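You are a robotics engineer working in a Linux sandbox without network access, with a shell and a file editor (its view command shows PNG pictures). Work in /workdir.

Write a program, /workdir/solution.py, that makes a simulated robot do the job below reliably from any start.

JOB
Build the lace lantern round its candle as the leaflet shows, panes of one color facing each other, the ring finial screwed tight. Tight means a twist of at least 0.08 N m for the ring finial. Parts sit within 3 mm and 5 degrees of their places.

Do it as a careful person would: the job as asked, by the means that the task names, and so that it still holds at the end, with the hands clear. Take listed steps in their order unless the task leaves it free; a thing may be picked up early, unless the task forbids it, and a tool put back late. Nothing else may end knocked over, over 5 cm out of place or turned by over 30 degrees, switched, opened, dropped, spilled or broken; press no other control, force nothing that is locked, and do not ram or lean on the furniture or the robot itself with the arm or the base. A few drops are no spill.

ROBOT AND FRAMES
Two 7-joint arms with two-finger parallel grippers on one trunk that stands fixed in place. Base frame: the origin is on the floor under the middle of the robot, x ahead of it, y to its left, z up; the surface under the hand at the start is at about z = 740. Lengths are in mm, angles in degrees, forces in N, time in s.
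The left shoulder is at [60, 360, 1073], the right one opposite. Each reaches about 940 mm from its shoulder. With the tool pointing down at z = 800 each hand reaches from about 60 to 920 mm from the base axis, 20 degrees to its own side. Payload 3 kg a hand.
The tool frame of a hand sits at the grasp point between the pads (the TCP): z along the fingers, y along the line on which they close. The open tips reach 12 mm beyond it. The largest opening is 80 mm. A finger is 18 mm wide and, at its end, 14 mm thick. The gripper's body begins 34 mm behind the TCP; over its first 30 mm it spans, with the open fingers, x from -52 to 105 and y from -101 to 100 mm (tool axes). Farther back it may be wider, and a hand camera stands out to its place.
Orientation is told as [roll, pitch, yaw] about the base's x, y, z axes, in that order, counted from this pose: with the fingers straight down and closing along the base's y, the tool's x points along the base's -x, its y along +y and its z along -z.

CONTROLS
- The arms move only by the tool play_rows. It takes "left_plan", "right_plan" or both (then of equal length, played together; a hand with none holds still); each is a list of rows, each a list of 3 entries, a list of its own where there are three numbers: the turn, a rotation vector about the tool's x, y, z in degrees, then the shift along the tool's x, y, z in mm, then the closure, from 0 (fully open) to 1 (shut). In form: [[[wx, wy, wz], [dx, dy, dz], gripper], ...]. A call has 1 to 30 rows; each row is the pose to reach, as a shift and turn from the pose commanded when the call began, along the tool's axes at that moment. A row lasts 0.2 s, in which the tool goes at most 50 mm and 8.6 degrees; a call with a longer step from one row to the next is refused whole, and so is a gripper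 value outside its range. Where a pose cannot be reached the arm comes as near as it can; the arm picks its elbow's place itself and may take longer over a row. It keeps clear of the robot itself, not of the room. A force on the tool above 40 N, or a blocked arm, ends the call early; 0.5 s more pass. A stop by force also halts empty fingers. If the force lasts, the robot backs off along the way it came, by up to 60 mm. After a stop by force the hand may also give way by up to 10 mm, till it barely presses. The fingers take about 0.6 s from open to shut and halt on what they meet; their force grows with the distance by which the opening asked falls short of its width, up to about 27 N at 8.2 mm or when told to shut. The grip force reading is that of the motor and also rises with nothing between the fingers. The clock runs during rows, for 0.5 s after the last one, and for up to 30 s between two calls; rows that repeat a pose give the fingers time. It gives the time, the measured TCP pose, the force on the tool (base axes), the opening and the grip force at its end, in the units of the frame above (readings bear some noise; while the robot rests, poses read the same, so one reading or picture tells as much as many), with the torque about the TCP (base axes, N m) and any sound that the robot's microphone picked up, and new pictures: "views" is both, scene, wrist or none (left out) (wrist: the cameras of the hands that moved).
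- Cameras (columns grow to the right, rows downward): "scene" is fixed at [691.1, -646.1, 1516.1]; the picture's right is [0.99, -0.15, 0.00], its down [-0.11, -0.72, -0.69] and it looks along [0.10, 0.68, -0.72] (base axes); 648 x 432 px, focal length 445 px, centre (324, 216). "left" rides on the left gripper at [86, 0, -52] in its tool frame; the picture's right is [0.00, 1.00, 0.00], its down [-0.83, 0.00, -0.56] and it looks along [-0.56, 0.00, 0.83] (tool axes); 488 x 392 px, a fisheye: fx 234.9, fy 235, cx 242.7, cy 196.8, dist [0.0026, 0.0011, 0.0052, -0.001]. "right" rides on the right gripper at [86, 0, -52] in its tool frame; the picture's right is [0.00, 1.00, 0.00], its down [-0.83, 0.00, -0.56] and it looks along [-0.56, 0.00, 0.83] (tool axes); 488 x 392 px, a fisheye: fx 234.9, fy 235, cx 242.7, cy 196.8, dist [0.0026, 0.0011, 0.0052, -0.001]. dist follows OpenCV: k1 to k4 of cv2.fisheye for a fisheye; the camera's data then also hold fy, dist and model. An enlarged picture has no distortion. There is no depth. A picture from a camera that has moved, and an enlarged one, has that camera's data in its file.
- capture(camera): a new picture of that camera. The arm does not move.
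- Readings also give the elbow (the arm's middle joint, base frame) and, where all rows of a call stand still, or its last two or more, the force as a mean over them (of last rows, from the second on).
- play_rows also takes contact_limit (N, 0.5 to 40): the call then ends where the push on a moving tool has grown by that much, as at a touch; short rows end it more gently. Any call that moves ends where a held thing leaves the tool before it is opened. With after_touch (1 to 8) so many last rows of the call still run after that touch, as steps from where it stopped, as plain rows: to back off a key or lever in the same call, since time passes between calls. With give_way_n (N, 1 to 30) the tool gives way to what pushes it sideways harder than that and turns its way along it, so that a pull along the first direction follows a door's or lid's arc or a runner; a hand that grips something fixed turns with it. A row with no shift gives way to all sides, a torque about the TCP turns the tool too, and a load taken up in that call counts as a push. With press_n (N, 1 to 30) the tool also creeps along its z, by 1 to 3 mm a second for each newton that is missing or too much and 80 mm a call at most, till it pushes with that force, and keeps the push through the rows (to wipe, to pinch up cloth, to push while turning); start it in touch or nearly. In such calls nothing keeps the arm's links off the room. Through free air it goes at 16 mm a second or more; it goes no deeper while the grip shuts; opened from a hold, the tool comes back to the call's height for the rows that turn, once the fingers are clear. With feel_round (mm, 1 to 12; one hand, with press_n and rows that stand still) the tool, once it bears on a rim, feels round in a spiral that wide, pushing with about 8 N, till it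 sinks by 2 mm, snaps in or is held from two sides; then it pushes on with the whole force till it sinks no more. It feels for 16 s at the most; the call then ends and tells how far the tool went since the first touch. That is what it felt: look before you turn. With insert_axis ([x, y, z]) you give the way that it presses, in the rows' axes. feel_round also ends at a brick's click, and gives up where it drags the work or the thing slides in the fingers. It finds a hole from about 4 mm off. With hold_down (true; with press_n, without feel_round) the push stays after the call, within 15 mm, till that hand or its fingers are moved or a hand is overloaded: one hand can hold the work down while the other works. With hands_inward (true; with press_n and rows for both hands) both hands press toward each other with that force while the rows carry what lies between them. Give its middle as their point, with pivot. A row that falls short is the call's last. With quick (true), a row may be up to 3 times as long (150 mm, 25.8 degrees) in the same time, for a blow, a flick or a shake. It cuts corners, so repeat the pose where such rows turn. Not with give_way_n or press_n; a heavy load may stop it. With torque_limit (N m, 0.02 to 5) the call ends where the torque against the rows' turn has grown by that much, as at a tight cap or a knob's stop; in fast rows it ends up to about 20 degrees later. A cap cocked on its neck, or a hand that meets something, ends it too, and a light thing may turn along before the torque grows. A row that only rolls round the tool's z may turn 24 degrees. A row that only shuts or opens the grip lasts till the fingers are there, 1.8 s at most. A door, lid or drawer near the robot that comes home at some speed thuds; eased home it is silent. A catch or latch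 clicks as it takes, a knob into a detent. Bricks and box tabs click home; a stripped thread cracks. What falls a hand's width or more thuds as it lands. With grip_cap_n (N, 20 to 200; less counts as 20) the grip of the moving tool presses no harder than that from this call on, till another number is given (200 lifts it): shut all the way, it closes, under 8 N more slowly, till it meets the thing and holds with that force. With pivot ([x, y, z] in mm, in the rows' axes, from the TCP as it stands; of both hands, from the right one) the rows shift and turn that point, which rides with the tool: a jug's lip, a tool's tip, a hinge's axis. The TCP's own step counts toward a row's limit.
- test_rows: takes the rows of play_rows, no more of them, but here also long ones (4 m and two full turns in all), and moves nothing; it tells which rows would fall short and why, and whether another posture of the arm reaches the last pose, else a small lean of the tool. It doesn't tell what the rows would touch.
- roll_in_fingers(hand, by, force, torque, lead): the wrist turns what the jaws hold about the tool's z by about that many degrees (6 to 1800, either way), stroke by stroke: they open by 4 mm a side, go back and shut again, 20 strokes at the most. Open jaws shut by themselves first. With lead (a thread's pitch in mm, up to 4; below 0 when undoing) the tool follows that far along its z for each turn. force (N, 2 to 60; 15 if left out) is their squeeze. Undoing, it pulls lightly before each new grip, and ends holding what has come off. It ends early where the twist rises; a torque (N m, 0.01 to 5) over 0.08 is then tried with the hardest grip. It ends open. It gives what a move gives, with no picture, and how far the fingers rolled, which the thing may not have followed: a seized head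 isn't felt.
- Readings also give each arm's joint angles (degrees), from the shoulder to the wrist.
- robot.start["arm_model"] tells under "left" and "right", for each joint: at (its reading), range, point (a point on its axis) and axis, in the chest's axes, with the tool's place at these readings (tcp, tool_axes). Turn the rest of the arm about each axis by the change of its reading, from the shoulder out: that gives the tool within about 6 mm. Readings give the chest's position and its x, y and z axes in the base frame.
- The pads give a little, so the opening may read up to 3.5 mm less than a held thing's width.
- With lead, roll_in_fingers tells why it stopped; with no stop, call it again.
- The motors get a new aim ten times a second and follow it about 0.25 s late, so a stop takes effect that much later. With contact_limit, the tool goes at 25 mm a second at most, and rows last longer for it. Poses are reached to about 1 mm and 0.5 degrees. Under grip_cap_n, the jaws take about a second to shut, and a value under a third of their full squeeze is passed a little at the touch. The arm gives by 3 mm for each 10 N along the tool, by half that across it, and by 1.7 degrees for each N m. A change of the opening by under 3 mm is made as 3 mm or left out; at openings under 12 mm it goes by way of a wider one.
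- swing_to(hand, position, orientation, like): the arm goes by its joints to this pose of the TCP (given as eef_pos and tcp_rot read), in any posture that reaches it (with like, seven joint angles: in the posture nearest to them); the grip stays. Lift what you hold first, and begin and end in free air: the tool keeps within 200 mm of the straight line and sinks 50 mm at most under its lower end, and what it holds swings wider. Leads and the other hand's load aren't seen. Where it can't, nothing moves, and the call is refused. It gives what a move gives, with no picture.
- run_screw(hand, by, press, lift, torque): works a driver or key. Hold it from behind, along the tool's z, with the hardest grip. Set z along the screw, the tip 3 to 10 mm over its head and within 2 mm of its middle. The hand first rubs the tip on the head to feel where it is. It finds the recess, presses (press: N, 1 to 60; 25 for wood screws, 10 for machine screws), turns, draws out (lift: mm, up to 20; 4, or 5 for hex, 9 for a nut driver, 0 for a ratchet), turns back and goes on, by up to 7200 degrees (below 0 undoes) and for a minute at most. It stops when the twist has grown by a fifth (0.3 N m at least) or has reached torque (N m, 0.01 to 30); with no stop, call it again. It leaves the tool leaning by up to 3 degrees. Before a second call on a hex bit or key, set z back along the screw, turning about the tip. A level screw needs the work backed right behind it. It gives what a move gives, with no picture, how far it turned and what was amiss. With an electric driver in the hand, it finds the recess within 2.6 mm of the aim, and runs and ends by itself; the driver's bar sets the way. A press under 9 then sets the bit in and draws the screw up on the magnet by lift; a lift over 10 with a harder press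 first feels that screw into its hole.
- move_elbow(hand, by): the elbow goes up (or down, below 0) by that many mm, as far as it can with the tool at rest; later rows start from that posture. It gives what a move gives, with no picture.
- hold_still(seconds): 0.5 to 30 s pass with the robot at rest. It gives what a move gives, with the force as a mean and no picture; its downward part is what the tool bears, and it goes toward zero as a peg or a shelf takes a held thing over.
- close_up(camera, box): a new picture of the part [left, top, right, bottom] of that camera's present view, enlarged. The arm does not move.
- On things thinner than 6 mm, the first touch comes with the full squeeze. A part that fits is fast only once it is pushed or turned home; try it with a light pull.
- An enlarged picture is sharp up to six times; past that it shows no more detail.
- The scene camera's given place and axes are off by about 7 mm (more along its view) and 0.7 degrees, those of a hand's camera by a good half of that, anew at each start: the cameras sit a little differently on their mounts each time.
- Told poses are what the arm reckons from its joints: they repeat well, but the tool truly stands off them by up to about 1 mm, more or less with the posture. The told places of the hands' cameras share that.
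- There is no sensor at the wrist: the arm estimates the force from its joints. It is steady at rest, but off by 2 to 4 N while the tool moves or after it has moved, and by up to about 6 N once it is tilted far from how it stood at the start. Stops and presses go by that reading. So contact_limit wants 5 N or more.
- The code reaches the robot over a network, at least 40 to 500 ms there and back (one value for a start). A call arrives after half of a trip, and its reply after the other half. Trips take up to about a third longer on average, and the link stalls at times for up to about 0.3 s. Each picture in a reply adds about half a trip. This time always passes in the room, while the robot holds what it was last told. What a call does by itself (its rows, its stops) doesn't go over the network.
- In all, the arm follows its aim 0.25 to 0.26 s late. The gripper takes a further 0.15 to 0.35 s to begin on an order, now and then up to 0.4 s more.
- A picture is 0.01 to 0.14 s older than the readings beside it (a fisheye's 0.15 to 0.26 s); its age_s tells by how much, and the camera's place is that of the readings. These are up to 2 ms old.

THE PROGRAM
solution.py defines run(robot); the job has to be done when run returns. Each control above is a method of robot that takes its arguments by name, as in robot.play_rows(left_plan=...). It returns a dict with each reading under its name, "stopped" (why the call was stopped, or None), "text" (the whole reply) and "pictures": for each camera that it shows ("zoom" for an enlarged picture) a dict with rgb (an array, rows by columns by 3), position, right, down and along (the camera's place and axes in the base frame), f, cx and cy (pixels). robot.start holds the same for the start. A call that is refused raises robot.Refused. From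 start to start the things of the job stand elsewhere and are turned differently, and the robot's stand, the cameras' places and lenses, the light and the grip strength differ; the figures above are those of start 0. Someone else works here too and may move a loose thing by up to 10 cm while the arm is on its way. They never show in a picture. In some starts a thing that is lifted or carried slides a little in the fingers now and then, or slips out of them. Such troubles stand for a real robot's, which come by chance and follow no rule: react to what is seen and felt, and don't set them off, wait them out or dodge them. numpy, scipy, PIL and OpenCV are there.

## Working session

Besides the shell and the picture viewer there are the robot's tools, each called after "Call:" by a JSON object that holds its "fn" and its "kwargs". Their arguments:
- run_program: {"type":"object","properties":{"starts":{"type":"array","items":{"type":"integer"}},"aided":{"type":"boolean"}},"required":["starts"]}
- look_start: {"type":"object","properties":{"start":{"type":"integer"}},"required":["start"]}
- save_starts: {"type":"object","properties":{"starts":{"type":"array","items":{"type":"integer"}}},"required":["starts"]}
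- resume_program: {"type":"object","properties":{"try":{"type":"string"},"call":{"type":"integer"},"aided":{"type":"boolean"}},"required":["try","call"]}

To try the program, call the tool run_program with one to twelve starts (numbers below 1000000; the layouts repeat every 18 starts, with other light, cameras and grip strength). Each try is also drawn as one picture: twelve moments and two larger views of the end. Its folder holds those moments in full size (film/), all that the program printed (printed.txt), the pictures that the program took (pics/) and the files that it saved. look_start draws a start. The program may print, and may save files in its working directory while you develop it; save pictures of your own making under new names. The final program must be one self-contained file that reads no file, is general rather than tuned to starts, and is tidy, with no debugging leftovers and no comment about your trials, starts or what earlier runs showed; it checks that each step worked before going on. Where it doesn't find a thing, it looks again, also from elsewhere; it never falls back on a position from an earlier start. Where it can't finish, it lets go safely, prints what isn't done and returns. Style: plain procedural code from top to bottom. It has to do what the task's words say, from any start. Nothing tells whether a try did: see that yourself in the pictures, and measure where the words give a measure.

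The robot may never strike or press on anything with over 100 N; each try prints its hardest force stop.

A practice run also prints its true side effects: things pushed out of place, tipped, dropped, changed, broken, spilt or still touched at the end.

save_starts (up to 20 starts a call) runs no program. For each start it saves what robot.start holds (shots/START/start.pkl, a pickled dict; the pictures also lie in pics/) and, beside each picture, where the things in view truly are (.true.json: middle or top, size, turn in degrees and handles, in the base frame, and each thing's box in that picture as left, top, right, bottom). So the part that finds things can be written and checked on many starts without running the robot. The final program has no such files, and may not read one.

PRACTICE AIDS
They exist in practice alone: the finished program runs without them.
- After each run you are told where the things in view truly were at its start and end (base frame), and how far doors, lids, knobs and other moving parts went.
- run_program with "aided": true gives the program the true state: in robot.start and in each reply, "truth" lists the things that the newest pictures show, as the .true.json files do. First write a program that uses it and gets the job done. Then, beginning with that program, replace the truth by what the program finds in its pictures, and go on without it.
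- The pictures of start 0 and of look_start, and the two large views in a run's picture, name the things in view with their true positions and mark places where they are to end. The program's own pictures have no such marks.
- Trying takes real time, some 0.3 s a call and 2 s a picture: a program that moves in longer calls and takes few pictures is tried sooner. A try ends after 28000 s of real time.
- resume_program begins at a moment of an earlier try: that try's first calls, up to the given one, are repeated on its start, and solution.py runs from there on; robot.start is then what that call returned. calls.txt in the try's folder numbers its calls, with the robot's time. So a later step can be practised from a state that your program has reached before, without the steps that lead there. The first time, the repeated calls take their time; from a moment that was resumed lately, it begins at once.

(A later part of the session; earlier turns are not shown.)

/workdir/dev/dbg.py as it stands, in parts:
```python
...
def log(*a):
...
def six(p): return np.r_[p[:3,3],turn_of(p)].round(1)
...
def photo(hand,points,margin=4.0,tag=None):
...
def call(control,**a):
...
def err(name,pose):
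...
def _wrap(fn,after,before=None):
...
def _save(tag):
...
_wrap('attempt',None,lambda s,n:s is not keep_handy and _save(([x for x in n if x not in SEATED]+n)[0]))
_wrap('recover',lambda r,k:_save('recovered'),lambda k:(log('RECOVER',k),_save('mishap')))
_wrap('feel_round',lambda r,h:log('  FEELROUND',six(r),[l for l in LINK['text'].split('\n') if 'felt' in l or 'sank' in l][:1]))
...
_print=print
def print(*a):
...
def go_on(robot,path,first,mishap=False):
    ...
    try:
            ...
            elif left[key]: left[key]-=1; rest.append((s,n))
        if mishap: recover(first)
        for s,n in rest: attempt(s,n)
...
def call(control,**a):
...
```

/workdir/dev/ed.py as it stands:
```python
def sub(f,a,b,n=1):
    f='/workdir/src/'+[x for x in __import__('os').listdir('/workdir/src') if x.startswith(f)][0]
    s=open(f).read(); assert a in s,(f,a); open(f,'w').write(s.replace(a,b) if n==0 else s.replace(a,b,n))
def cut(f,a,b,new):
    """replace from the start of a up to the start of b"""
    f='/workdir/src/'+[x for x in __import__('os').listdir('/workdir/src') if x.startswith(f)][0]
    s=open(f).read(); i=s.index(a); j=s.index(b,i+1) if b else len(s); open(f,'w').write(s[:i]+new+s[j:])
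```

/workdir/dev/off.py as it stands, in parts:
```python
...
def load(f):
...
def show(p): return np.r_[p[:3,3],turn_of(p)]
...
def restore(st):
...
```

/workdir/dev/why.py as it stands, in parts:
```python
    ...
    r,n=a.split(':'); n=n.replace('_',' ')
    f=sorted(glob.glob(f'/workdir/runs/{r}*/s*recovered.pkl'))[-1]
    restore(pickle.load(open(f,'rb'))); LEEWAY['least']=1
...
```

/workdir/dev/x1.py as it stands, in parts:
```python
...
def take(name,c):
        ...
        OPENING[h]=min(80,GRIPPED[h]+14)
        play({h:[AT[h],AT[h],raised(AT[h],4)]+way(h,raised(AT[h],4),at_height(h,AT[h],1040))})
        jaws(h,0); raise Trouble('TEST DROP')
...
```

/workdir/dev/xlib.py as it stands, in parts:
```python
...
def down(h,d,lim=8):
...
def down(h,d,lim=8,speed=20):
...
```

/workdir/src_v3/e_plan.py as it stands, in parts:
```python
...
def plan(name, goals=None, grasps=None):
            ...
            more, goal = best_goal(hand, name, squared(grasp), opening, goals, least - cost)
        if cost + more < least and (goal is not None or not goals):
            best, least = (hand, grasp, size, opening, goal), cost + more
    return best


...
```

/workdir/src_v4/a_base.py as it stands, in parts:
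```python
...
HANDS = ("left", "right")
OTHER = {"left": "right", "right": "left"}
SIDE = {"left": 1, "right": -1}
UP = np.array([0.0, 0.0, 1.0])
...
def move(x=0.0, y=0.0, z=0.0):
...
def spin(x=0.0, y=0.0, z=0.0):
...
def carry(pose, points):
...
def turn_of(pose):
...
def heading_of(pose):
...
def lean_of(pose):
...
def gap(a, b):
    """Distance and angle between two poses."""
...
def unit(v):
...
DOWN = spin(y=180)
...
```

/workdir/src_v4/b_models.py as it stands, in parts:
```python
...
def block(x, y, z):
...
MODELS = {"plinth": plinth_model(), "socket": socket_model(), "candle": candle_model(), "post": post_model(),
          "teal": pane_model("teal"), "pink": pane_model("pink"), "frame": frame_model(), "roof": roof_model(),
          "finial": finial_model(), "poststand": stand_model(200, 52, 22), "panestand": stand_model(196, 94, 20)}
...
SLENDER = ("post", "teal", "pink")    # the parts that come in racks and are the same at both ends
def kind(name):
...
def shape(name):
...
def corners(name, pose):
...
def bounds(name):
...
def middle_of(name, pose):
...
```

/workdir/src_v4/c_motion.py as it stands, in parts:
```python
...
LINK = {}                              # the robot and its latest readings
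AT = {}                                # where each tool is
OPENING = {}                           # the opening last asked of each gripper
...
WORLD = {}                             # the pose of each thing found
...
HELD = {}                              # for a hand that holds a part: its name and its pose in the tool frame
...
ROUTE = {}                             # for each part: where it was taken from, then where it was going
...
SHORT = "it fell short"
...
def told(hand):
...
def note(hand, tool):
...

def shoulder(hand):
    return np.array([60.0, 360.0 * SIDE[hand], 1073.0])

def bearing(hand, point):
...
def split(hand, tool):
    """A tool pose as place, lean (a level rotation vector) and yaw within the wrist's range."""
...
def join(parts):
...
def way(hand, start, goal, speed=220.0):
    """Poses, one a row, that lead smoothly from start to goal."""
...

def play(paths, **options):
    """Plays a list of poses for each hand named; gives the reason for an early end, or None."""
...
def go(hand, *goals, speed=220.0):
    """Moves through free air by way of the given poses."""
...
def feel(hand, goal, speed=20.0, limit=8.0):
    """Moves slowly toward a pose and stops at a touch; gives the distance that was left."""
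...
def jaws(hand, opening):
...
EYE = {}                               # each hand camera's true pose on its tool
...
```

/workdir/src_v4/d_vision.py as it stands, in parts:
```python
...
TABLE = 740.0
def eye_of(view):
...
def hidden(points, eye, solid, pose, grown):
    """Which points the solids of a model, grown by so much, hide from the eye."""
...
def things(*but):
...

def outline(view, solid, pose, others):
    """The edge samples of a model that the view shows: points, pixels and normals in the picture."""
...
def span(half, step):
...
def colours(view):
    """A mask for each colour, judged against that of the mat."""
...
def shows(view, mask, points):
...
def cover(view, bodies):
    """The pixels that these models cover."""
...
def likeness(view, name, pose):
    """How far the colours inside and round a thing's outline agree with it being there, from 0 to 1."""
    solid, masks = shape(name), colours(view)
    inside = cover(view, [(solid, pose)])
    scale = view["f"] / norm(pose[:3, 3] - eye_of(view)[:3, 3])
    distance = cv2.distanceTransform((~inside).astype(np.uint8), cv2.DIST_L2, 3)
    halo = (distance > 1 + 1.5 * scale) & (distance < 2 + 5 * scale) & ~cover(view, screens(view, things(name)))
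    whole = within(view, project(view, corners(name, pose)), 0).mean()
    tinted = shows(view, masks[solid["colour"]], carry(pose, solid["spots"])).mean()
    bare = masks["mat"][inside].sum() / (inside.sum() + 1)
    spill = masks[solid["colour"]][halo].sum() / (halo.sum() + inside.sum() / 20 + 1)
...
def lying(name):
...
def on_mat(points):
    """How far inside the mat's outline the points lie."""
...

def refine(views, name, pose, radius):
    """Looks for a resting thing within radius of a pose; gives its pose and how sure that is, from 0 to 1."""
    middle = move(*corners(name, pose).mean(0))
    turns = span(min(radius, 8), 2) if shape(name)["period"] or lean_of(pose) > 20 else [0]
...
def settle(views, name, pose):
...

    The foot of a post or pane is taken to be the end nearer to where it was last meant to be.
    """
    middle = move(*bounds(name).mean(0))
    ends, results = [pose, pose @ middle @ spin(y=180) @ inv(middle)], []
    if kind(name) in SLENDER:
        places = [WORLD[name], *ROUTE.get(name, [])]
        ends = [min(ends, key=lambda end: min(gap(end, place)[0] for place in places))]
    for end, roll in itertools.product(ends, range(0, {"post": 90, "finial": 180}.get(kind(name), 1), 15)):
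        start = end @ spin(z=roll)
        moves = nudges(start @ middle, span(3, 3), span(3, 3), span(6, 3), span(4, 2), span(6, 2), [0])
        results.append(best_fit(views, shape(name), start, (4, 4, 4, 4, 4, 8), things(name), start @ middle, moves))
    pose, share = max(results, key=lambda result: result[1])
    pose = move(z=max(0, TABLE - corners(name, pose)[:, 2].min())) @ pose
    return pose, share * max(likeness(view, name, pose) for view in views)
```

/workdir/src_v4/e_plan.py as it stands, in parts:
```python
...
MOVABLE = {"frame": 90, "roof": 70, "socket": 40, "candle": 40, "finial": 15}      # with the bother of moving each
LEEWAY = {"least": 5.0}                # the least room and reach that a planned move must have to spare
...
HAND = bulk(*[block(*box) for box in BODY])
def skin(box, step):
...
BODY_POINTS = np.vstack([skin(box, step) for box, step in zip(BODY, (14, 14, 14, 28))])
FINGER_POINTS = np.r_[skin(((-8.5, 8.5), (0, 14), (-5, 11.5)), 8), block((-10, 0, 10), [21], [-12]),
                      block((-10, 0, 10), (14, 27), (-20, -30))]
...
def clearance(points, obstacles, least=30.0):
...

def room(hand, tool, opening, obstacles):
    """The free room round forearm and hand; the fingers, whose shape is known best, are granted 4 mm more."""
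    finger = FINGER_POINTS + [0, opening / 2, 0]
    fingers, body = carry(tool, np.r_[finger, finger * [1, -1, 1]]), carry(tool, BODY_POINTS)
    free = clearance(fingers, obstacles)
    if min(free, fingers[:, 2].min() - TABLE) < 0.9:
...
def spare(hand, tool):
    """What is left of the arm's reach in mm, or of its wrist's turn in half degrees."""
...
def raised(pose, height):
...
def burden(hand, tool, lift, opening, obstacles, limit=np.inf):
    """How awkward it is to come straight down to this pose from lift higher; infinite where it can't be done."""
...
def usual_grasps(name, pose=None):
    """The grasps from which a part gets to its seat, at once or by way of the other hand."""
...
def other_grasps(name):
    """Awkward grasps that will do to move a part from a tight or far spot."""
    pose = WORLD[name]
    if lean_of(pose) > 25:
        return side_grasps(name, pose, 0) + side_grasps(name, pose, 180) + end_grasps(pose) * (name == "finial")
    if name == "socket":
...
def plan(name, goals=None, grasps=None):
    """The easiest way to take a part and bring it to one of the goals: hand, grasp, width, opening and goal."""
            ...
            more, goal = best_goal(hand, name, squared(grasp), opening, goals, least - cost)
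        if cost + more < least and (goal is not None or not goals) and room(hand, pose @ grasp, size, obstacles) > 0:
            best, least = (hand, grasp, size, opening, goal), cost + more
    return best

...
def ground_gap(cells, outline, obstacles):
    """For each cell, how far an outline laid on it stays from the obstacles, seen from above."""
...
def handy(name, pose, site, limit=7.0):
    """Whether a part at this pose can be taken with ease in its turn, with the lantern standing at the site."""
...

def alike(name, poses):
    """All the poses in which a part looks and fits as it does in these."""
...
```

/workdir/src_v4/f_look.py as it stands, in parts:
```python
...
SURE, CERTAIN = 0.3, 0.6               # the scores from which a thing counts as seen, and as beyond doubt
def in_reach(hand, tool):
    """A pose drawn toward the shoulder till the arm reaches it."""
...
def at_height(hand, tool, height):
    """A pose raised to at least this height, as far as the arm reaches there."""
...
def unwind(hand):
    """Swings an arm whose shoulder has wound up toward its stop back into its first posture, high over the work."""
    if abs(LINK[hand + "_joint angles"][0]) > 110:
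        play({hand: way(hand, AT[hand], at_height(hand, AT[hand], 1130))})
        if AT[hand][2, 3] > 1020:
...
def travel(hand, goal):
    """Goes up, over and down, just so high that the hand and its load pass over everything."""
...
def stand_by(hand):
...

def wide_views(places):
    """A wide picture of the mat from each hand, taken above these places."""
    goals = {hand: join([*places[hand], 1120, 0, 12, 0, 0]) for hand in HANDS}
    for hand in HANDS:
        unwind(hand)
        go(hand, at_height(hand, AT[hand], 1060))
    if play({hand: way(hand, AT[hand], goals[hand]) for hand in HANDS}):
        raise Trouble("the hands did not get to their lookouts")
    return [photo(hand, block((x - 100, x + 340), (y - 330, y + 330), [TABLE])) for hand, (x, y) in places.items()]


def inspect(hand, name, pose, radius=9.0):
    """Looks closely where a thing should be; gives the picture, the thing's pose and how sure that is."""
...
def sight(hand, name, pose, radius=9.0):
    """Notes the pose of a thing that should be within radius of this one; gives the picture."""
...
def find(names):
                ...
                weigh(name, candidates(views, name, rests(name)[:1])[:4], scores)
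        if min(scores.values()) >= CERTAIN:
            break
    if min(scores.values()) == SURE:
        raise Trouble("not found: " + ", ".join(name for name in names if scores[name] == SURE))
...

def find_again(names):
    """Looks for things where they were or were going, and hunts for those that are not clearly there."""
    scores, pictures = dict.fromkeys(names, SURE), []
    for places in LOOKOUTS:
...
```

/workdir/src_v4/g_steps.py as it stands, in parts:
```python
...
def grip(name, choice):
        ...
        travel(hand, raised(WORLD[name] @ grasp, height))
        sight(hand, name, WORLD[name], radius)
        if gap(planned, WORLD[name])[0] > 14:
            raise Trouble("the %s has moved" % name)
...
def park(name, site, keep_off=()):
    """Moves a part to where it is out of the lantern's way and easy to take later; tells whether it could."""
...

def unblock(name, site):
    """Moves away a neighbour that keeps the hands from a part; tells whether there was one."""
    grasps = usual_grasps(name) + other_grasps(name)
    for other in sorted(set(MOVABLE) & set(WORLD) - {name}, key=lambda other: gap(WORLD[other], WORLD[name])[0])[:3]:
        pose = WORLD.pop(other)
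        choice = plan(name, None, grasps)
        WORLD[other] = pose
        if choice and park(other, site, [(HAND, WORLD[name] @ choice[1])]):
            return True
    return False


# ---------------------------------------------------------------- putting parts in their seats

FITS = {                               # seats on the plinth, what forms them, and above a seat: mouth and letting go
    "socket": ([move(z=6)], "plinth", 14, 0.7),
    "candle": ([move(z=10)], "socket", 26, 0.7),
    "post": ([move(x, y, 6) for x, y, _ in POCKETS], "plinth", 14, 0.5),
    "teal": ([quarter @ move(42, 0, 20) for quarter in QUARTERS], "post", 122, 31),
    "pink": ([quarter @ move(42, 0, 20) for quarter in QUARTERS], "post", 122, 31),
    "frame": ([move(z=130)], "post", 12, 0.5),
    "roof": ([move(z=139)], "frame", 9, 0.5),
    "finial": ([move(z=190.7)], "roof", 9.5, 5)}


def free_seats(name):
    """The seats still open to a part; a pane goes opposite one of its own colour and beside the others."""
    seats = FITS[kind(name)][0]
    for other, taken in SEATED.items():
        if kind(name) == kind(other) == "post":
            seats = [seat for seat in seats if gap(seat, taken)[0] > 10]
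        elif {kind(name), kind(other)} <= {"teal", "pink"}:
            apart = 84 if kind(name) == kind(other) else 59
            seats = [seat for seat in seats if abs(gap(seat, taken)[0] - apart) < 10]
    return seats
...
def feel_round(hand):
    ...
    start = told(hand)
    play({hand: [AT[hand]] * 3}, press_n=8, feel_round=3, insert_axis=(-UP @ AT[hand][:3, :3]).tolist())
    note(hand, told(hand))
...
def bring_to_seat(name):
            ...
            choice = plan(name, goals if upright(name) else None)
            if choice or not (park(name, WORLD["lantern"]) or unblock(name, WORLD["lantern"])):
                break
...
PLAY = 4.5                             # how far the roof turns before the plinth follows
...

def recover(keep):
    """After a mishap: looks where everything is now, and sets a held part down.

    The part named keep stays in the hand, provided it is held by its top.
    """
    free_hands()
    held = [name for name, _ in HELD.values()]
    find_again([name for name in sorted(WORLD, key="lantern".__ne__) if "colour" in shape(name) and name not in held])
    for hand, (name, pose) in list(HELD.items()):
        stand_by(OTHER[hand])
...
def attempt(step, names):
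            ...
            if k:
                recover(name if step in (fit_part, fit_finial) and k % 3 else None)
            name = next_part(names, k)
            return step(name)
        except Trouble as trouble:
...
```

```bash
cd /workdir; cat > /tmp/e.py <<'E'
from ed import *
import re
# ---- one hand at a time
cut('c','def play(paths','def go(','''def play(hand, path, **options):
    """Plays a list of poses; gives the reason for an early end, or None."""
    while True:
        count = min(30, next((k for k, pose in enumerate(path) if gap(AT[hand], pose)[1] > 170), len(path)))
        steps = [inv(AT[hand]) @ pose for pose in path[:count]]
        rows = [[turn_of(step).tolist(), step[:3, 3].tolist(), 1 - OPENING[hand] / 80] for step in steps]
        stopped = call("play_rows", **{hand + "_plan": rows}, **options)["stopped"]
        distance, angle = gap(told(hand), path[count - 1])
        arrived = not stopped and distance < 3 and angle < 2
        note(hand, path[count - 1] if arrived else told(hand))
        if stopped or count == len(path) or distance > 15 or angle > 8:
            return stopped or (None if arrived else SHORT)
        path = path[count - (not arrived):]


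''')
for f in ('c_motion','f_look','g_steps'):
    p=f'/workdir/src/{f}.py'; s=open(p).read()
    s=re.sub(r'play\(\{hand: (.*)\}(\)|, )',r'play(hand, \1\2',s) if f!='f_look' else s.replace('play({hand: way(hand, AT[hand], at_height(hand, AT[hand], 1130))})','play(hand, way(hand, AT[hand], at_height(hand, AT[hand], 1130)))')
    open(p,'w').write(s)
cut('f','def wide_views','def inspect','''def wide_views(places):
    """A wide picture of the mat from each hand, taken above these places; the hand that makes room goes first."""
    for hand in sorted(HANDS, key=lambda hand: SIDE[hand] * (AT[hand][1, 3] - places[hand][1])):
        unwind(hand)
        go(hand, at_height(hand, AT[hand], 1060), join([*places[hand], 1120, 0, 12, 0, 0]))
    return [photo(hand, block((x - 100, x + 340), (y - 330, y + 330), [TABLE])) for hand, (x, y) in places.items()]


''')
# ---- seeing
sub('d','''def outline(view''','''def in_sight(points, eye, others):
    """Those of the points that none of the others hides from the eye."""
    for solid, pose in others:
        points = points[~hidden(points, eye, solid, pose, -0.5)]
    return points


def outline(view''')
sub('d','''    tinted = shows(view, masks[solid["colour"]], carry(pose, solid["spots"])).mean()
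''','''    spots = in_sight(carry(pose, solid["spots"]), eye, things(name) + [(solid, pose)] * (name == "lantern"))
    tinted = shows(view, masks[solid["colour"]], spots).sum() / max(len(spots), len(solid["spots"]) / 3)
''')
sub('d','''    solid, masks = shape(name), colours(view)
    inside = cover(view, [(solid, pose)])
    scale = view["f"] / norm(pose[:3, 3] - eye_of(view)[:3, 3])
''','''    solid, masks, eye = shape(name), colours(view), eye_of(view)[:3, 3]
    inside = cover(view, [(solid, pose)])
    scale = view["f"] / norm(pose[:3, 3] - eye)
''')
sub('d','''def refine(views, name, pose, radius):
    """Looks for a resting thing within radius of a pose; gives its pose and how sure that is, from 0 to 1."""
''','''def grounded(name, pose):
    """A pose that sinks into the table or hovers just over it, put right on it."""
    points = corners(name, pose)
    height = points[on_mat(points) > -20, 2].min(initial=np.inf) - TABLE
    racked = kind(name) in SLENDER and lean_of(pose) < 10
    return move(z=-height) @ pose if height < (0 if racked else 2.5) else pose


def refine(views, name, pose, radius):
    """Looks for a resting thing within radius of a pose; gives its pose and how sure that is, from 0 to 1."""
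    pose = grounded(name, pose)
''')
sub('d','''    pose = move(z=max(0, TABLE - corners(name, pose)[:, 2].min())) @ pose
    return pose, share''','''    pose = grounded(name, pose)
    return pose, share''')
sub('d','''        ends = [min(ends, key=lambda end: min(gap(end, place)[0] for place in places))]
''','''        ends = [min(ends, key=lambda end: min(gap(end, place)[0] for place in places))]
    if abs(pose[2, 2]) > 0.7:
        ends = [pose if pose[2, 2] > 0 else flipped]
''')
sub('d','''    ends, results = [pose, pose @ middle @ spin(y=180) @ inv(middle)], []
''','''    flipped = pose @ middle @ spin(y=180) @ inv(middle)
    ends, results = [pose, flipped], []
''')
sub('d','''    The foot of a post or pane is taken to be the end nearer to where it was last meant to be.
''','''    The foot of a steep part is taken to be its lower end; that of a lying post or pane, the end nearer to where
    it was last meant to be.
''')
sub('f','''def find_again(names):
    """Looks for things where they were or were going, and hunts for those that are not clearly there."""
''','''def find_again(names, doubted=None):
    """Looks for things where they were or were going; hunts for the doubted one and those not clearly there."""
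''')
sub('f','''        if min(scores.values()) >= CERTAIN:
            return
    for name in sorted(names, key=scores.get):''','''        if doubted in names:
            scores[doubted] = min(scores[doubted], 0.45)
        if min(scores.values()) >= CERTAIN:
            return
    for name in sorted(names, key=scores.get):''')
# ---- planning
sub('e','''def room(hand, tool, opening, obstacles):
    """The free room round forearm and hand; the fingers, whose shape is known best, are granted 4 mm more."""
    finger = FINGER_POINTS + [0, opening / 2, 0]
    fingers, body = carry(tool, np.r_[finger, finger * [1, -1, 1]]), carry(tool, BODY_POINTS)
''','''def fingers_at(tool, opening):
    finger = FINGER_POINTS + [0, opening / 2, 0]
    return carry(tool, np.r_[finger, finger * [1, -1, 1]])


def room(hand, tool, opening, obstacles):
    """The free room round forearm and hand; the fingers, whose shape is known best, are granted 4 mm more."""
    fingers, body = fingers_at(tool, opening), carry(tool, BODY_POINTS)
''')
sub('e','''        if cost + more < least and (goal is not None or not goals) and room(hand, pose @ grasp, size, obstacles) > 0:
            best, least = (hand, grasp, size, opening, goal), cost + more
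''','''        if cost + more < least and (goal is not None or not goals):
            if clearance(fingers_at(pose @ grasp, size), things(name, "poststand", "panestand")) > 3:
                best, least = (hand, grasp, size, opening, goal), cost + more
''')
sub('e','''    if lean_of(pose) > 25:
        return side_grasps''','''    if lean_of(pose) > 12:
        return side_grasps''')
sub('e','''def alike(name, poses):''','''def drag_targets(name, site):
    """Level shifts that would bring a fallen part to a free spot without running into anything, the best first."""
    pose, obstacles, found = WORLD[name], things(name), []
    body = carry(pose, skin(bounds(name).T, 8))
    flat = move(*middle_of(name, pose)[:2], TABLE) @ spin(z=heading_of(pose)) @ lying(name)
    steep = kind(name) != "post" and abs(pose[2, 0]) < 0.75
    for heading, length in itertools.product(range(0, 360, 15), (50, 90, 130, 180)):
        shift = spin(z=heading)[:3, 0] * length
        target = move(*shift) @ flat
        outline = corners(name, target)
        if on_mat(outline).min() < 25 or steep and abs(unit(shift) @ unit(pose[:3, 0] * [1, 1, 0])) < 0.9:
            continue
        if all(clearance(body + shift * s, [thing]) > min(6, clearance(body, [thing]) - 1.5)
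               for thing in obstacles for s in np.linspace(0, 1, length // 12)[1:]):
            free = ground_gap(np.zeros((1, 3)), outline, obstacles)[0]
            stretch = min(norm((target[:3, 3] - shoulder(hand))[:2]) for hand in HANDS)
            cost = length + max(stretch, 650) + 5 * max(0, 25 - free) + 300 * (not handy(name, target, site))
            found.append((cost, shift))
    return [shift for _, shift in sorted(found, key=lambda item: item[0])]


def plan_drag(name, site):
    """How shut fingertips laid on top of a fallen part can draw it out: hand, tool pose and shift, or None."""
    points, obstacles = corners(name, WORLD[name]), things(name)
    top = np.average(points, axis=0, weights=np.exp((points[:, 2] - points[:, 2].max()) / 20))
    top[2] = points[:, 2].max()
    for shift, lean in itertools.product(drag_targets(name, site)[:12], (0, 15, 30, 42)):
        for hand, yaw in itertools.product(sorted(HANDS, key=lambda hand: norm(shoulder(hand) - top)), span(150, 30)):
            heading = bearing(hand, top)
            tool = move(*top) @ spin(z=heading) @ spin(y=-lean) @ spin(z=yaw) @ DOWN @ move(z=-12)
            tool = raised(tool, top[2] - fingers_at(tool, 0)[:, 2].min() + 2)
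            if all(burden(hand, move(*shift * s) @ tool, 50, 0, obstacles) < 12 for s in (0, 1, 0.5)):
                return hand, tool, shift
    return None


def alike(name, poses):''')
# ---- steps
sub('g','''        sight(hand, name, WORLD[name], radius)
        if gap''','''        body = carry(WORLD[name], skin(bounds(name).T, 15))
        if len(in_sight(body, (AT[hand] @ EYE[hand])[:3, 3], things(name))) > 0.3 * len(body):
            sight(hand, name, WORLD[name], radius)
        if gap''')
cut('g','def unblock','''# ---------------------------------------------------------------- putting parts''','''def unblock(name, site):
    """Moves away a neighbour that keeps the hands from a part; tells whether there was one."""
    others = sorted(set(MOVABLE) & set(WORLD) - {name}, key=lambda other: gap(WORLD[other], WORLD[name])[0])[:3]
    for grasps, other in itertools.product((usual_grasps(name), other_grasps(name)), others):
        if not plan(name, None, grasps):
            pose = WORLD.pop(other)
            choice = plan(name, None, grasps)
            WORLD[other] = pose
            if choice and park(other, site, [(HAND, WORLD[name] @ choice[1])]):
                return True
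    return False


def drag(name, site):
    """Draws a fallen post or pane out of an awkward spot under the shut fingertips; tells whether it could."""
    choice = kind(name) in SLENDER and lean_of(WORLD[name]) > 8 and plan_drag(name, site)
    if not choice:
        return False
    hand, tool, shift = choice
    stand_by(OTHER[hand])
    jaws(hand, 0)
    travel(hand, raised(tool, 30))
    if feel(hand, raised(tool, -20), 15) > 3:
        play(hand, way(hand, AT[hand], move(*shift) @ AT[hand], 40), press_n=7, insert_axis=downward(hand))
    note(hand, told(hand))
    go(hand, in_reach(hand, raised(AT[hand], 50)), speed=60)
    jaws(hand, 80)
    ROUTE[name] = [WORLD[name]]
    WORLD[name] = move(*shift) @ WORLD[name]
    find_again([name], name)
    return True


''')
sub('g','''press_n=8, feel_round=3, insert_axis=(-UP @ AT[hand][:3, :3]).tolist())''','''press_n=8, feel_round=3, insert_axis=downward(hand))''')
sub('c','''def shoulder(hand):''','''def downward(hand):
    return (-UP @ AT[hand][:3, :3]).tolist()


def shoulder(hand):''')
sub('g','''            if choice or not (park(name, WORLD["lantern"]) or unblock(name, WORLD["lantern"])):''','''            if choice or not any(remedy(name, WORLD["lantern"]) for remedy in (park, unblock, drag)):''')
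sub('g','''def recover(keep):
    """After a mishap: looks where everything is now, and sets a held part down.

    The part named keep stays in the hand, provided it is held by its top.
    """
    free_hands()
    held = [name for name, _ in HELD.values()]
    find_again([name for name in sorted(WORLD, key="lantern".__ne__) if "colour" in shape(name) and name not in held])
''','''def recover(keep, doubted):
    """After a mishap: looks where everything is now, the doubted part from all sides, and sets a held part down.

    The part named keep stays in the hand, provided it is held by its top.
    """
    free_hands()
    held = [name for name, _ in HELD.values()]
    find_again([name for name in sorted(WORLD, key="lantern".__ne__) if "colour" in shape(name) and name not in held],
               doubted)
''')
sub('g','''                recover(name if step in (fit_part, fit_finial) and k % 3 else None)
            name = next_part(names, k)
''','''                recover(name if step in (fit_part, fit_finial) and k % 3 else None, name if k > 1 else None)
            name = next_part(names, k)
            if k in (5, 8) and step is fit_part and not HELD:
                drag(name, WORLD["lantern"])
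''')
p='/workdir/dev/dbg.py'; s=open(p).read()
s=s.replace("_wrap('recover',lambda r,k:_save('recovered'),lambda k:(log('RECOVER',k),_save('mishap')))","_wrap('recover',lambda r,*k:_save('recovered'),lambda *k:(log('RECOVER',k),_save('mishap')))").replace("recover(first)","recover(first,None)")
s+='''
_wrap('play',lambda r,h,p,**k:(r==SHORT or 'press_n' in k and 'feel_round' not in k) and log('  PLAY',r,len(p),np.round(gap(told(h),p[-1]),1),LINK['text'].replace('\\n',' | ')[:900]))
_wrap('plan_drag',lambda r,n,s:log('== drag',n,r and (r[0],six(r[1]),round(lean_of(r[1]@DOWN)),r[2])))
_wrap('drag',lambda r,n,s:r and (_print('  dragged',n,err(n,WORLD[n])),_save('dragged')))
'''
open(p,'w').write(s)
p='/workdir/dev/x1.py'; s=open(p).read()
s=s.replace("play({h:[AT[h],AT[h],raised(AT[h],4)]+way(h,raised(AT[h],4),at_height(h,AT[h],1040))})","play(h,[AT[h],AT[h],raised(AT[h],4)]+way(h,raised(AT[h],4),at_height(h,AT[h],1040)))")
open(p,'w').write(s)
E
dev/py /tmp/e.py; grep -n "play(" src/*.py | cut -c1-160; cat > /tmp/a.py <<'E'
from off import *
for a in '038_start85:teal_1 038_start77:pink_0 038_start78:pink_0 038_start80:teal_1 038_start89:teal_1 038_start75:pink_0 038_start76:post_0'.split():
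    r,n=a.split(':'); n=n.replace('_',' ')
    f=sorted(glob.glob(f'/workdir/runs/{r}*/s*recovered.pkl'))[-1 if '76' not in r else 1]
    restore(pickle.load(open(f,'rb'))); LEEWAY['least']=5
    WORLD[n]=grounded(n,WORLD[n]); site=WORLD['lantern']
    t0=time.time(); u=plan(n); o=plan(n,None,other_grasps(n)); t1=time.time()
    T=drag_targets(n,site); t2=time.time(); d=plan_drag(n,site)
    print(a,middle_of(n,WORLD[n]).round(),'usual',bool(u),'other',o and show(o[1]).round(),'targets',len(T),[t[:2].round() for t in T[:3]],'drag',d and (d[0],show(d[1]).round(),round(lean_of(d[1]@DOWN)),d[2].round()),round(t1-t0,1),round(t2-t1,1),round(time.time()-t2,1))
E
dev/py /tmp/a.py
```

```text
src/c_motion.py:80:def play(hand, path, **options):
src/c_motion.py:100:    stopped = play(hand, path)
src/c_motion.py:102:        stopped = play(hand, way(hand, AT[hand], goals[-1], 60))
src/c_motion.py:109:    play(hand, way(hand, AT[hand], goal, speed), contact_limit=limit)
src/c_motion.py:115:    play(hand, [AT[hand]])
src/f_look.py:29:        play(hand, way(hand, AT[hand], at_height(hand, AT[hand], 1130)))
src/g_steps.py:182:        play(hand, way(hand, AT[hand], move(*shift) @ AT[hand], 40), press_n=7, insert_axis=downward(hand))
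src/g_steps.py:279:    play(hand, [AT[hand]] * 3, press_n=8, feel_round=3, insert_axis=downward(hand))
src/g_steps.py:396:    stopped = play(hand, path)
src/g_steps.py:483:            play(hand, way(hand, AT[hand], in_reach(hand, away), 60))
038_start85:teal_1 [804. -13. 742.] usual False other None targets 28 [array([-13., -48.]), array([-45., -78.]), array([-25., -43.])] drag None 0.1 1.4 4.0
038_start77:pink_0 [ 822. -138.  743.] usual True other [  10.   -0.   85.  128.   -0. -127.] targets 29 [array([ 0., 50.]), array([13., 48.]), array([25., 43.])] drag ('right', array([ 818., -138.,  763.,   62.,  156.,   14.]), 15, array([ 43., -25.,   0.])) 0.1 1.8 2.2
038_start78:pink_0 [ 901. -354.  759.] usual False other [  9.  -0.  79.  -0. -56.   0.] targets 39 [array([-156.,   90.]), array([-174.,   47.]), array([  0., 130.])] drag ('right', array([ 904., -355.,  780.,   83.,  145.,   11.]), 15, array([-156.,   90.,    0.])) 0.2 2.9 3.0
038_start80:teal_1 [ 739. -221.  789.] usual False other None targets 11 [array([-48.,  13.]), array([-50.,   0.]), array([78., 45.])] drag ('right', array([ 740., -244.,  851.,  116.,  138.,   -0.]), 0, array([-48.,  13.,   0.])) 0.1 0.4 0.5
038_start89:teal_1 [ 775. -278.  805.] usual False other None targets 12 [array([174.,  47.]), array([180.,   0.]), array([156.,  90.])] drag ('right', array([ 754., -282.,  877.,  105.,  117.,   31.]), 30, array([174.,  47.,   0.])) 0.2 0.8 0.9
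038_start75:pink_0 [ 847. -371.  798.] usual False other [   6.    0.   94.   -0. -147.   -0.] targets 12 [array([ 65., 113.]), array([64., 64.]), array([78., 45.])] drag None 0.2 0.9 2.8
038_start76:post_0 [521. 175. 768.] usual True other [ -0.   6.  73.  57. -57.  76.] targets 0 [] drag None 0.1 0.0 0.0
```

```bash
cd /workdir; cat > /tmp/a.py <<'E'
from off import *
import collections
r,n='038_start85','teal 1'
restore(pickle.load(open(sorted(glob.glob(f'/workdir/runs/{r}*/s*recovered.pkl'))[-1],'rb')))
WORLD[n]=grounded(n,WORLD[n]); print(corners(n,WORLD[n]).round()); L=MODELS['leaflet']['corners']; print(L[L[:,2]<745][:len(L)//3].round())
for top in ([804,-13,744],[813,-50,744],[790,-55,744]):
  top=np.array(top,float); C=collections.Counter()
  for lean,yaw,hand,dh in itertools.product((0,15,30,42,52),span(150,30),HANDS,(-50,-25,0,25,50)):
    tool = move(*top) @ spin(z=bearing(hand,top)+dh) @ spin(y=-lean) @ spin(z=yaw-dh) @ DOWN @ move(z=-12)
    tool = raised(tool, top[2] - fingers_at(tool, 0)[:, 2].min() + 2)
    if min(spare(hand,tool),spare(hand,raised(tool,50)))<4: C[hand,lean,'reach']+=1; continue
    bad=[k for k in WORLD if k!=n and min(room(hand,raised(tool,z),0,[(shape(k),WORLD[k])]) for z in (0,25,50))<5]
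    C[hand,lean,tuple(bad) if len(bad)<5 else 'table']+=1
    if not bad: print(top,hand,lean,yaw,dh,round(burden(hand,tool,50,0,things(n)),1))
  print(top,{k:v for k,v in C.items() if k[0]=='right'})
E
dev/py /tmp/a.py | cut -c1-900 | tail -60
```

```text
[813. -50. 744.] right 15 90 25 3.5
[813. -50. 744.] right 15 90 50 7.6
[813. -50. 744.] right 15 120 -50 10.6
[813. -50. 744.] right 15 120 0 2.6
[813. -50. 744.] right 15 120 25 3.5
[813. -50. 744.] right 15 120 50 6.7
[813. -50. 744.] right 15 150 -50 10.6
[813. -50. 744.] right 15 150 0 4.9
[813. -50. 744.] right 15 150 25 3.5
[813. -50. 744.] right 15 150 50 7.5
[813. -50. 744.] right 30 -90 50 6.9
[813. -50. 744.] {('right', 0, 'reach'): 55, ('right', 15, 'reach'): 10, ('right', 15, ()): 24, ('right', 15, ('lantern',)): 21, ('right', 30, 'reach'): 10, ('right', 30, ('lantern',)): 7, ('right', 30, 'table'): 36, ('right', 30, ()): 1, ('right', 30, ('panestand',)): 1, ('right', 42, 'reach'): 10, ('right', 42, 'table'): 43, ('right', 42, ('lantern',)): 2, ('right', 52, 'reach'): 10, ('right', 52, 'table'): 45}
[790. -55. 744.] right 0 -90 -50 9.9
[790. -55. 744.] right 0 -90 -25 9.9
[790. -55. 744.] right 0 -90 0 9.9
[790. -55. 744.] right 0 -90 25 9.9
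[790. -55. 744.] right 0 -90 50 9.9
[790. -55. 744.] right 0 -30 -50 6.9
[790. -55. 744.] right 0 -30 -25 6.9
[790. -55. 744.] right 0 -30 0 6.9
[790. -55. 744.] right 0 -30 25 6.9
[790. -55. 744.] right 0 -30 50 6.9
[790. -55. 744.] right 0 60 -50 7.4
[790. -55. 744.] right 0 60 -25 7.4
[790. -55. 744.] right 0 60 0 7.4
[790. -55. 744.] right 0 60 25 7.4
[790. -55. 744.] right 0 60 50 7.4
[790. -55. 744.] right 0 90 -50 6.9
[790. -55. 744.] right 0 90 -25 6.9
[790. -55. 744.] right 0 90 0 6.9
[790. -55. 744.] right 0 90 25 6.9
[790. -55. 744.] right 0 90 50 6.9
[790. -55. 744.] right 0 120 -50 6.9
[790. -55. 744.] right 0 120 -25 6.9
[790. -55. 744.] right 0 120 0 6.9
[790. -55. 744.] right 0 120 25 6.9
[790. -55. 744.] right 0 120 50 6.9
[790. -55. 744.] right 0 150 -50 6.9
[790. -55. 744.] right 0 150 -25 6.9
[790. -55. 744.] right 0 150 0 6.9
[790. -55. 744.] right 0 150 25 6.9
[790. -55. 744.] right 0 150 50 6.9
[790. -55. 744.] right 15 -30 0 4.8
[790. -55. 744.] right 15 -30 25 2.7
[790. -55. 744.] right 15 -30 50 4.1
[790. -55. 744.] right 15 60 0 4.8
[790. -55. 744.] right 15 60 25 3.3
[790. -55. 744.] right 15 60 50 4.7
[790. -55. 744.] right 15 90 -25 6.3
[790. -55. 744.] right 15 90 0 2.5
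[790. -55. 744.] right 15 90 25 1.9
[790. -55. 744.] right 15 90 50 2.8
[790. -55. 744.] right 15 120 -25 6.3
[790. -55. 744.] right 15 120 0 2.2
[790. -55. 744.] right 15 120 25 3.6
[790. -55. 744.] right 15 120 50 4.3
[790. -55. 744.] right 15 150 0 4.8
[790. -55. 744.] right 15 150 25 2.7
[790. -55. 744.] right 15 150 50 4.1
[790. -55. 744.] {('right', 0, 'reach'): 10, ('right', 0, ()): 30, ('right', 0, ('lantern',)): 15, ('right', 15, 'reach'): 10, ('right', 15, ('lantern',)): 28, ('right', 15, ()): 17, ('right', 30, 'reach'): 10, ('right', 30, ('lantern',)): 8, ('right', 30, 'table'): 36, ('right', 30, ('panestand',)): 1, ('right', 42, 'reach'): 10, ('right', 42, 'table'): 43, ('right', 42, ('lantern',)): 2, ('right', 52, 'reach'): 10, ('right', 52, 'table'): 45}
```

```bash
cd /workdir; cat > /tmp/e.py <<'E'
from ed import *
cut('e','def plan_drag','def alike','''def plan_drag(name, site):
    """How shut fingertips laid on the near top of a fallen part can draw it out: hand, tool pose and shift."""
    points, obstacles = corners(name, WORLD[name]), things(name)
    for shift, lean, hand in itertools.product(drag_targets(name, site)[:15], (0, 12, 24, 36), HANDS):
        favour = points[:, 2] / 20 - norm(points - shoulder(hand), axis=1) / 80
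        top = np.average(points, axis=0, weights=np.exp(favour))
        for yaw in span(150, 30):
            tool = move(*top) @ spin(z=bearing(hand, top)) @ spin(y=-lean) @ spin(z=yaw) @ DOWN @ move(z=-12)
            tool = raised(tool, points[:, 2].max() + 2 - fingers_at(tool, 0)[:, 2].min())
            if all(burden(hand, move(*shift * s) @ tool, 50, 0, obstacles) < 9 for s in (0, 1, 0.5)):
                return hand, tool, shift
    return None


''')
sub('e','''itertools.product(range(0, 360, 15), (50, 90, 130, 180)):''','''itertools.product(range(0, 360, 15), [50] if steep else (50, 90, 130, 180)):''')
E
dev/py /tmp/e.py; cat > /tmp/a.py <<'E'
from off import *
for a in '038_start85:teal_1 038_start77:pink_0 038_start78:pink_0 038_start80:teal_1 038_start89:teal_1 038_start75:pink_0'.split():
    r,n=a.split(':'); n=n.replace('_',' ')
    F=sorted(glob.glob(f'/workdir/runs/{r}*/s*recovered.pkl'))
    restore(pickle.load(open(F[-1],'rb'))); LEEWAY['least']=5
    WORLD[n]=grounded(n,WORLD[n]); site=WORLD['lantern']
    t0=time.time(); u=plan(n); o=plan(n,None,other_grasps(n)); t1=time.time()
    T=drag_targets(n,site); t2=time.time(); d=plan_drag(n,site)
    print(a,middle_of(n,WORLD[n]).round(),'usual',bool(u),'other',o and show(o[1]).round(),'targets',len(T),[t[:2].round() for t in T[:3]],'drag',d and (d[0],show(d[1]).round(),round(lean_of(d[1]@DOWN)),d[2].round()),round(t1-t0,1),round(t2-t1,1),round(time.time()-t2,1))
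    print([f[-18:-14] for f in F])
E
dev/py /tmp/a.py; cat dev/mock.py | head -60
```

```text
038_start85:teal_1 [804. -13. 742.] usual False other None targets 28 [array([-13., -48.]), array([-45., -78.]), array([-25., -43.])] drag None 0.2 2.0 6.3
['0093', '0265', '0402', '0459', '0504', '0514', '0524', '0534', '0544', '0554', '0564', '0574', '0584']
038_start77:pink_0 [ 822. -138.  743.] usual True other [  10.   -0.   85.  128.   -0. -127.] targets 29 [array([ 0., 50.]), array([13., 48.]), array([25., 43.])] drag ('right', array([ 794., -137.,  759., -167.,   66.,    0.]), 0, array([ 0., 50.,  0.])) 0.2 2.0 1.7
['0091', '0253', '0394', '0471', '0493', '0534', '0556', '0578', '0600', '0622', '0644']
038_start78:pink_0 [ 901. -354.  759.] usual False other [  9.  -0.  79.  -0. -56.   0.] targets 39 [array([-156.,   90.]), array([-174.,   47.]), array([  0., 130.])] drag ('right', array([ 873., -351.,  779.,  120.,  122.,   13.]), 12, array([-156.,   90.,    0.])) 0.2 3.0 3.1
['0171', '0234', '0280', '0347', '0399', '0472', '0552', '0591', '0663', '0736', '0809', '0882', '0954']
038_start80:teal_1 [ 739. -221.  789.] usual False other None targets 5 [array([-48.,  13.]), array([-50.,   0.]), array([43., 25.])] drag ('right', array([ 741., -248.,  851.,  116.,  137.,   -0.]), 0, array([-48.,  13.,   0.])) 0.1 0.2 0.2
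['0231', '0348', '0384', '0400', '0416', '0432', '0448', '0464', '0480', '0496', '0512']
038_start89:teal_1 [ 775. -278.  805.] usual False other None targets 3 [array([50.,  0.]), array([43., 25.]), array([48., 13.])] drag ('right', array([ 759., -280.,  872.,  120.,  134.,   -0.]), 0, array([50.,  0.,  0.])) 0.3 0.3 0.3
['0195', '0307', '0321', '0332', '0343', '0354', '0365', '0376', '0387', '0398']
038_start75:pink_0 [ 847. -371.  798.] usual False other [   6.    0.   94.   -0. -147.   -0.] targets 4 [array([35., 35.]), array([43., 25.]), array([25., 43.])] drag None 0.2 0.2 0.7
['0119', '0232', '0373', '0389', '0463', '0480', '0515', '0530', '0546', '0562', '0577', '0593', '0609', '0624', '0640']
# control-flow smoke test of solution.py with a kinematic robot and stubbed vision
import sys,os,pickle,glob,time,random
import numpy as np
os.makedirs('/tmp/mock',exist_ok=True); os.chdir('/tmp/mock')
lay={}; exec(open('/workdir/dev/off.py').read(),lay); exec(open('/workdir/dev/synth.py').read(),lay)
G={'__name__':'sol'}; exec(compile(open('/workdir/solution.py').read(),'solution.py','exec'),G)
g=type('g',(),{'__getattr__':lambda s,k:G[k]})()
start=pickle.load(open(glob.glob('/workdir/shots/0/start.pkl')[0],'rb'))
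P=float(os.environ.get('P',0.0))
class Robot:
    class Refused(Exception): pass
    def __init__(s):
        s.start=start; s.T={h:g.camera_pose(start['pictures'][h])@g.inv(g.MOUNT) for h in g.HANDS}; s.w={h:80. for h in g.HANDS}; s.n=0; s.lost=set()
    def reply(s,stopped=None):
        r={'stopped':stopped,'text':'','t':s.n,'pictures':{}}; s.n+=1
        for h in g.HANDS:
            r[h+'_eef_pos']=(s.T[h][:3,3]-g.BIAS[h]).tolist(); r[h+'_tcp_rot']=g.Rotation.from_matrix((s.T[h]@g.inv(g.DOWN))[:3,:3]).as_euler('xyz',degrees=True).tolist()
            r[h+'_gripper_width']=s.w[h]; r[h+'_contact_force']=[0,0,0]; r[h+'_joint angles']=[130 if random.random()<P/3 else 0]*7
        r['truth']=[dict(name=n,centre=[700,0,750],tilt=90,yaw=0) for n in ('grooved','teal lace','pink lace','votive','socket','finial','roof','plinth')]
        return r
    def play_rows(s,left_plan=None,right_plan=None,**o):
        stopped=None
        for h,p in (('left',left_plan),('right',right_plan)):
            if not p: continue
            assert len(p)<=30; prev=np.eye(4)
            for w,d,c in p:
                q=g.pose_of(d,w); st=g.inv(prev)@q; a=g.turn_of(st); prev=q
                if np.linalg.norm(st[:3,3])>50 or (np.linalg.norm(a)>8.6 and not (np.linalg.norm(a[:2])<.5 and abs(a[2])<24)) or not 0<=c<=1: print('REFUSED',a,st[:3,3]); raise s.Refused('step')
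            if random.random()<P/10: prev=g.pose_of(*p[len(p)//2][1::-1]); stopped='force'
            if 'feel_round' in o: prev=g.pose_of(np.array(o['insert_axis'])*12)
            elif 'contact_limit' in o and random.random()<P*3: prev=g.pose_of(*p[len(p)//3][1::-1]); stopped='touch'
            s.T[h]=s.T[h]@prev
            if c<1: s.w[h]=80*(1-c); s.lost.discard(h)
            else:
                if random.random()<P/2 and h not in s.lost: s.lost.add(h); stopped='the held thing left the tool'
                s.w[h]=0. if h in s.lost else g.GRIPPED[h]-.5
        return s.reply(stopped)
    def capture(s,camera): return s.reply()
    def swing_to(s,hand,position,orientation,like): s.T[hand]=g.move(*position)@g.DOWN; return s.reply()
    def close_up(s,camera,box):
        assert np.isfinite(box).all() and box[2]>box[0] and box[3]>box[1]
        r=s.reply(); c=s.T[camera]@g.MOUNT
        r['pictures']['zoom']=dict(rgb=np.zeros((40,40,3),'u1'),f=300,cx=20,cy=20,position=c[:3,3],right=c[:3,0],down=c[:3,1],along=c[:3,2]); return r
def luck(): return 0.1 if random.random()<P/2 else 0.9
def fit(views,solid,pose,*a,**k): return pose,luck()
def best_fit(views,solid,pose,*a):
    if sys._getframe(1).f_code.co_name=='see_turned' or sys._getframe(2).f_code.co_name=='see_turned':
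        if g.WORLD['finial'][2,3]<931.5: pose=pose@g.spin(z=-15)
    return pose,luck()
def survey():
    lay['world'](S); G['WORLD'].update(lay['WORLD']); G['MAT'].update(lay['MAT']); G['MODELS']['leaflet']=lay['MODELS'].get('leaflet')
    for h in g.HANDS: g.stand_by(OTHER[h]) if 0 else None; g.level(h); g.stand_by(h)
G.update(carve=lambda v,n,c:g.WORLD[n],match=lambda v,s,p,o,m,gr:np.random.rand(len(m)),fit=fit,best_fit=best_fit,likeness=lambda *a:1.0,candidates=lambda v,n,w:[],survey=survey,calibrate=lambda *a:True)
for S in map(int,sys.argv[1:]):
    random.seed(S+int(os.environ.get('SEED',0))); t=time.time(); r=Robot(); print('== layout',S); G['run'](r); print(r.n,'calls',round(time.time()-t),'s')
```

```bash
cd /workdir; cat > /tmp/a.py <<'E'
from off import *
r,n='038_start85','teal 1'
restore(pickle.load(open(sorted(glob.glob(f'/workdir/runs/{r}*/s*recovered.pkl'))[-1],'rb')))
WORLD[n]=grounded(n,WORLD[n]); points=corners(n,WORLD[n]); hand='right'; obstacles=things(n)
favour = points[:, 2] / 20 - norm(points - shoulder(hand), axis=1) / 80
top = np.average(points, axis=0, weights=np.exp(favour)); print(top,points.round(),WORLD['panestand'][:3,3])
shift=np.array([-13,-48,0.])
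for lean in (12,18,24):
  for yaw in span(150,30):
            tool = move(*top) @ spin(z=bearing(hand, top)) @ spin(y=-lean) @ spin(z=yaw) @ DOWN @ move(z=-12)
            tool = raised(tool, points[:, 2].max() + 2 - fingers_at(tool, 0)[:, 2].min())
            print(lean,yaw,[(round(spare(hand,t)),[k for k in WORLD if k!=n and min(room(hand,raised(t,z),0,[(shape(k),WORLD[k])]) for z in (0,25,50))<5][:2],round(burden(hand,t,50,0,obstacles),1)) for t in (tool,move(*shift)@tool)])
E
dev/py /tmp/a.py | cut -c1-200
```

```text
[792.27 -22.18 742.36] [[854. -56. 744.]
 [825.  50. 744.]
 [783. -75. 744.]
 [755.  31. 744.]
 [854. -56. 740.]
 [825.  50. 740.]
 [783. -75. 740.]
 [755.  31. 740.]] [ 779.39 -220.82  739.56]
12 -150 [(-14, ['lantern'], inf), (-20, ['lantern'], inf)]
12 -120 [(-14, ['lantern'], inf), (-8, [], inf)]
12 -90 [(32, ['lantern'], inf), (52, ['lantern'], inf)]
12 -60 [(32, ['lantern'], inf), (63, ['lantern'], inf)]
12 -30 [(32, ['lantern'], inf), (62, [], np.float64(3.0))]
12 0 [(32, ['lantern'], inf), (62, ['lantern'], inf)]
12 30 [(32, ['lantern'], inf), (62, ['lantern'], inf)]
12 60 [(32, ['lantern'], inf), (63, [], np.float64(1.5))]
12 90 [(32, ['lantern'], inf), (62, [], np.float64(1.5))]
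12 120 [(32, ['lantern'], inf), (63, [], np.float64(1.5))]
12 150 [(32, ['lantern'], inf), (62, [], np.float64(3.0))]
18 -150 [(-14, ['lantern'], inf), (-20, ['lantern'], inf)]
18 -120 [(-14, ['lantern'], inf), (-8, [], inf)]
18 -90 [(46, ['lantern'], inf), (52, ['lantern'], inf)]
18 -60 [(49, ['lantern'], inf), (79, ['lantern'], inf)]
18 -30 [(49, ['lantern'], inf), (79, ['lantern'], inf)]
18 0 [(48, ['lantern'], inf), (79, ['lantern'], inf)]
18 30 [(49, ['lantern'], inf), (79, ['lantern'], inf)]
18 60 [(49, ['lantern'], inf), (79, [], np.float64(3.3))]
18 90 [(49, ['lantern'], inf), (79, [], np.float64(3.3))]
18 120 [(49, ['lantern'], inf), (79, [], np.float64(3.8))]
18 150 [(49, ['lantern'], inf), (79, ['lantern'], inf)]
24 -150 [(-14, ['lantern'], inf), (-20, ['lantern'], inf)]
24 -120 [(-14, ['lantern'], inf), (-8, ['lantern'], inf)]
24 -90 [(46, ['lantern'], inf), (52, ['lantern'], inf)]
24 -60 [(63, ['lantern'], inf), (93, ['panestand'], inf)]
24 -30 [(63, ['lantern'], inf), (93, ['panestand', 'lantern'], inf)]
24 0 [(62, ['lantern'], inf), (92, ['lantern'], inf)]
24 30 [(63, ['lantern'], inf), (93, ['panestand', 'lantern'], inf)]
24 60 [(63, ['lantern'], inf), (93, [], np.float64(6.6))]
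24 90 [(63, ['lantern'], inf), (93, [], np.float64(3.9))]
24 120 [(63, ['lantern'], inf), (93, ['panestand'], inf)]
24 150 [(63, ['lantern'], inf), (93, ['panestand', 'lantern'], inf)]
```

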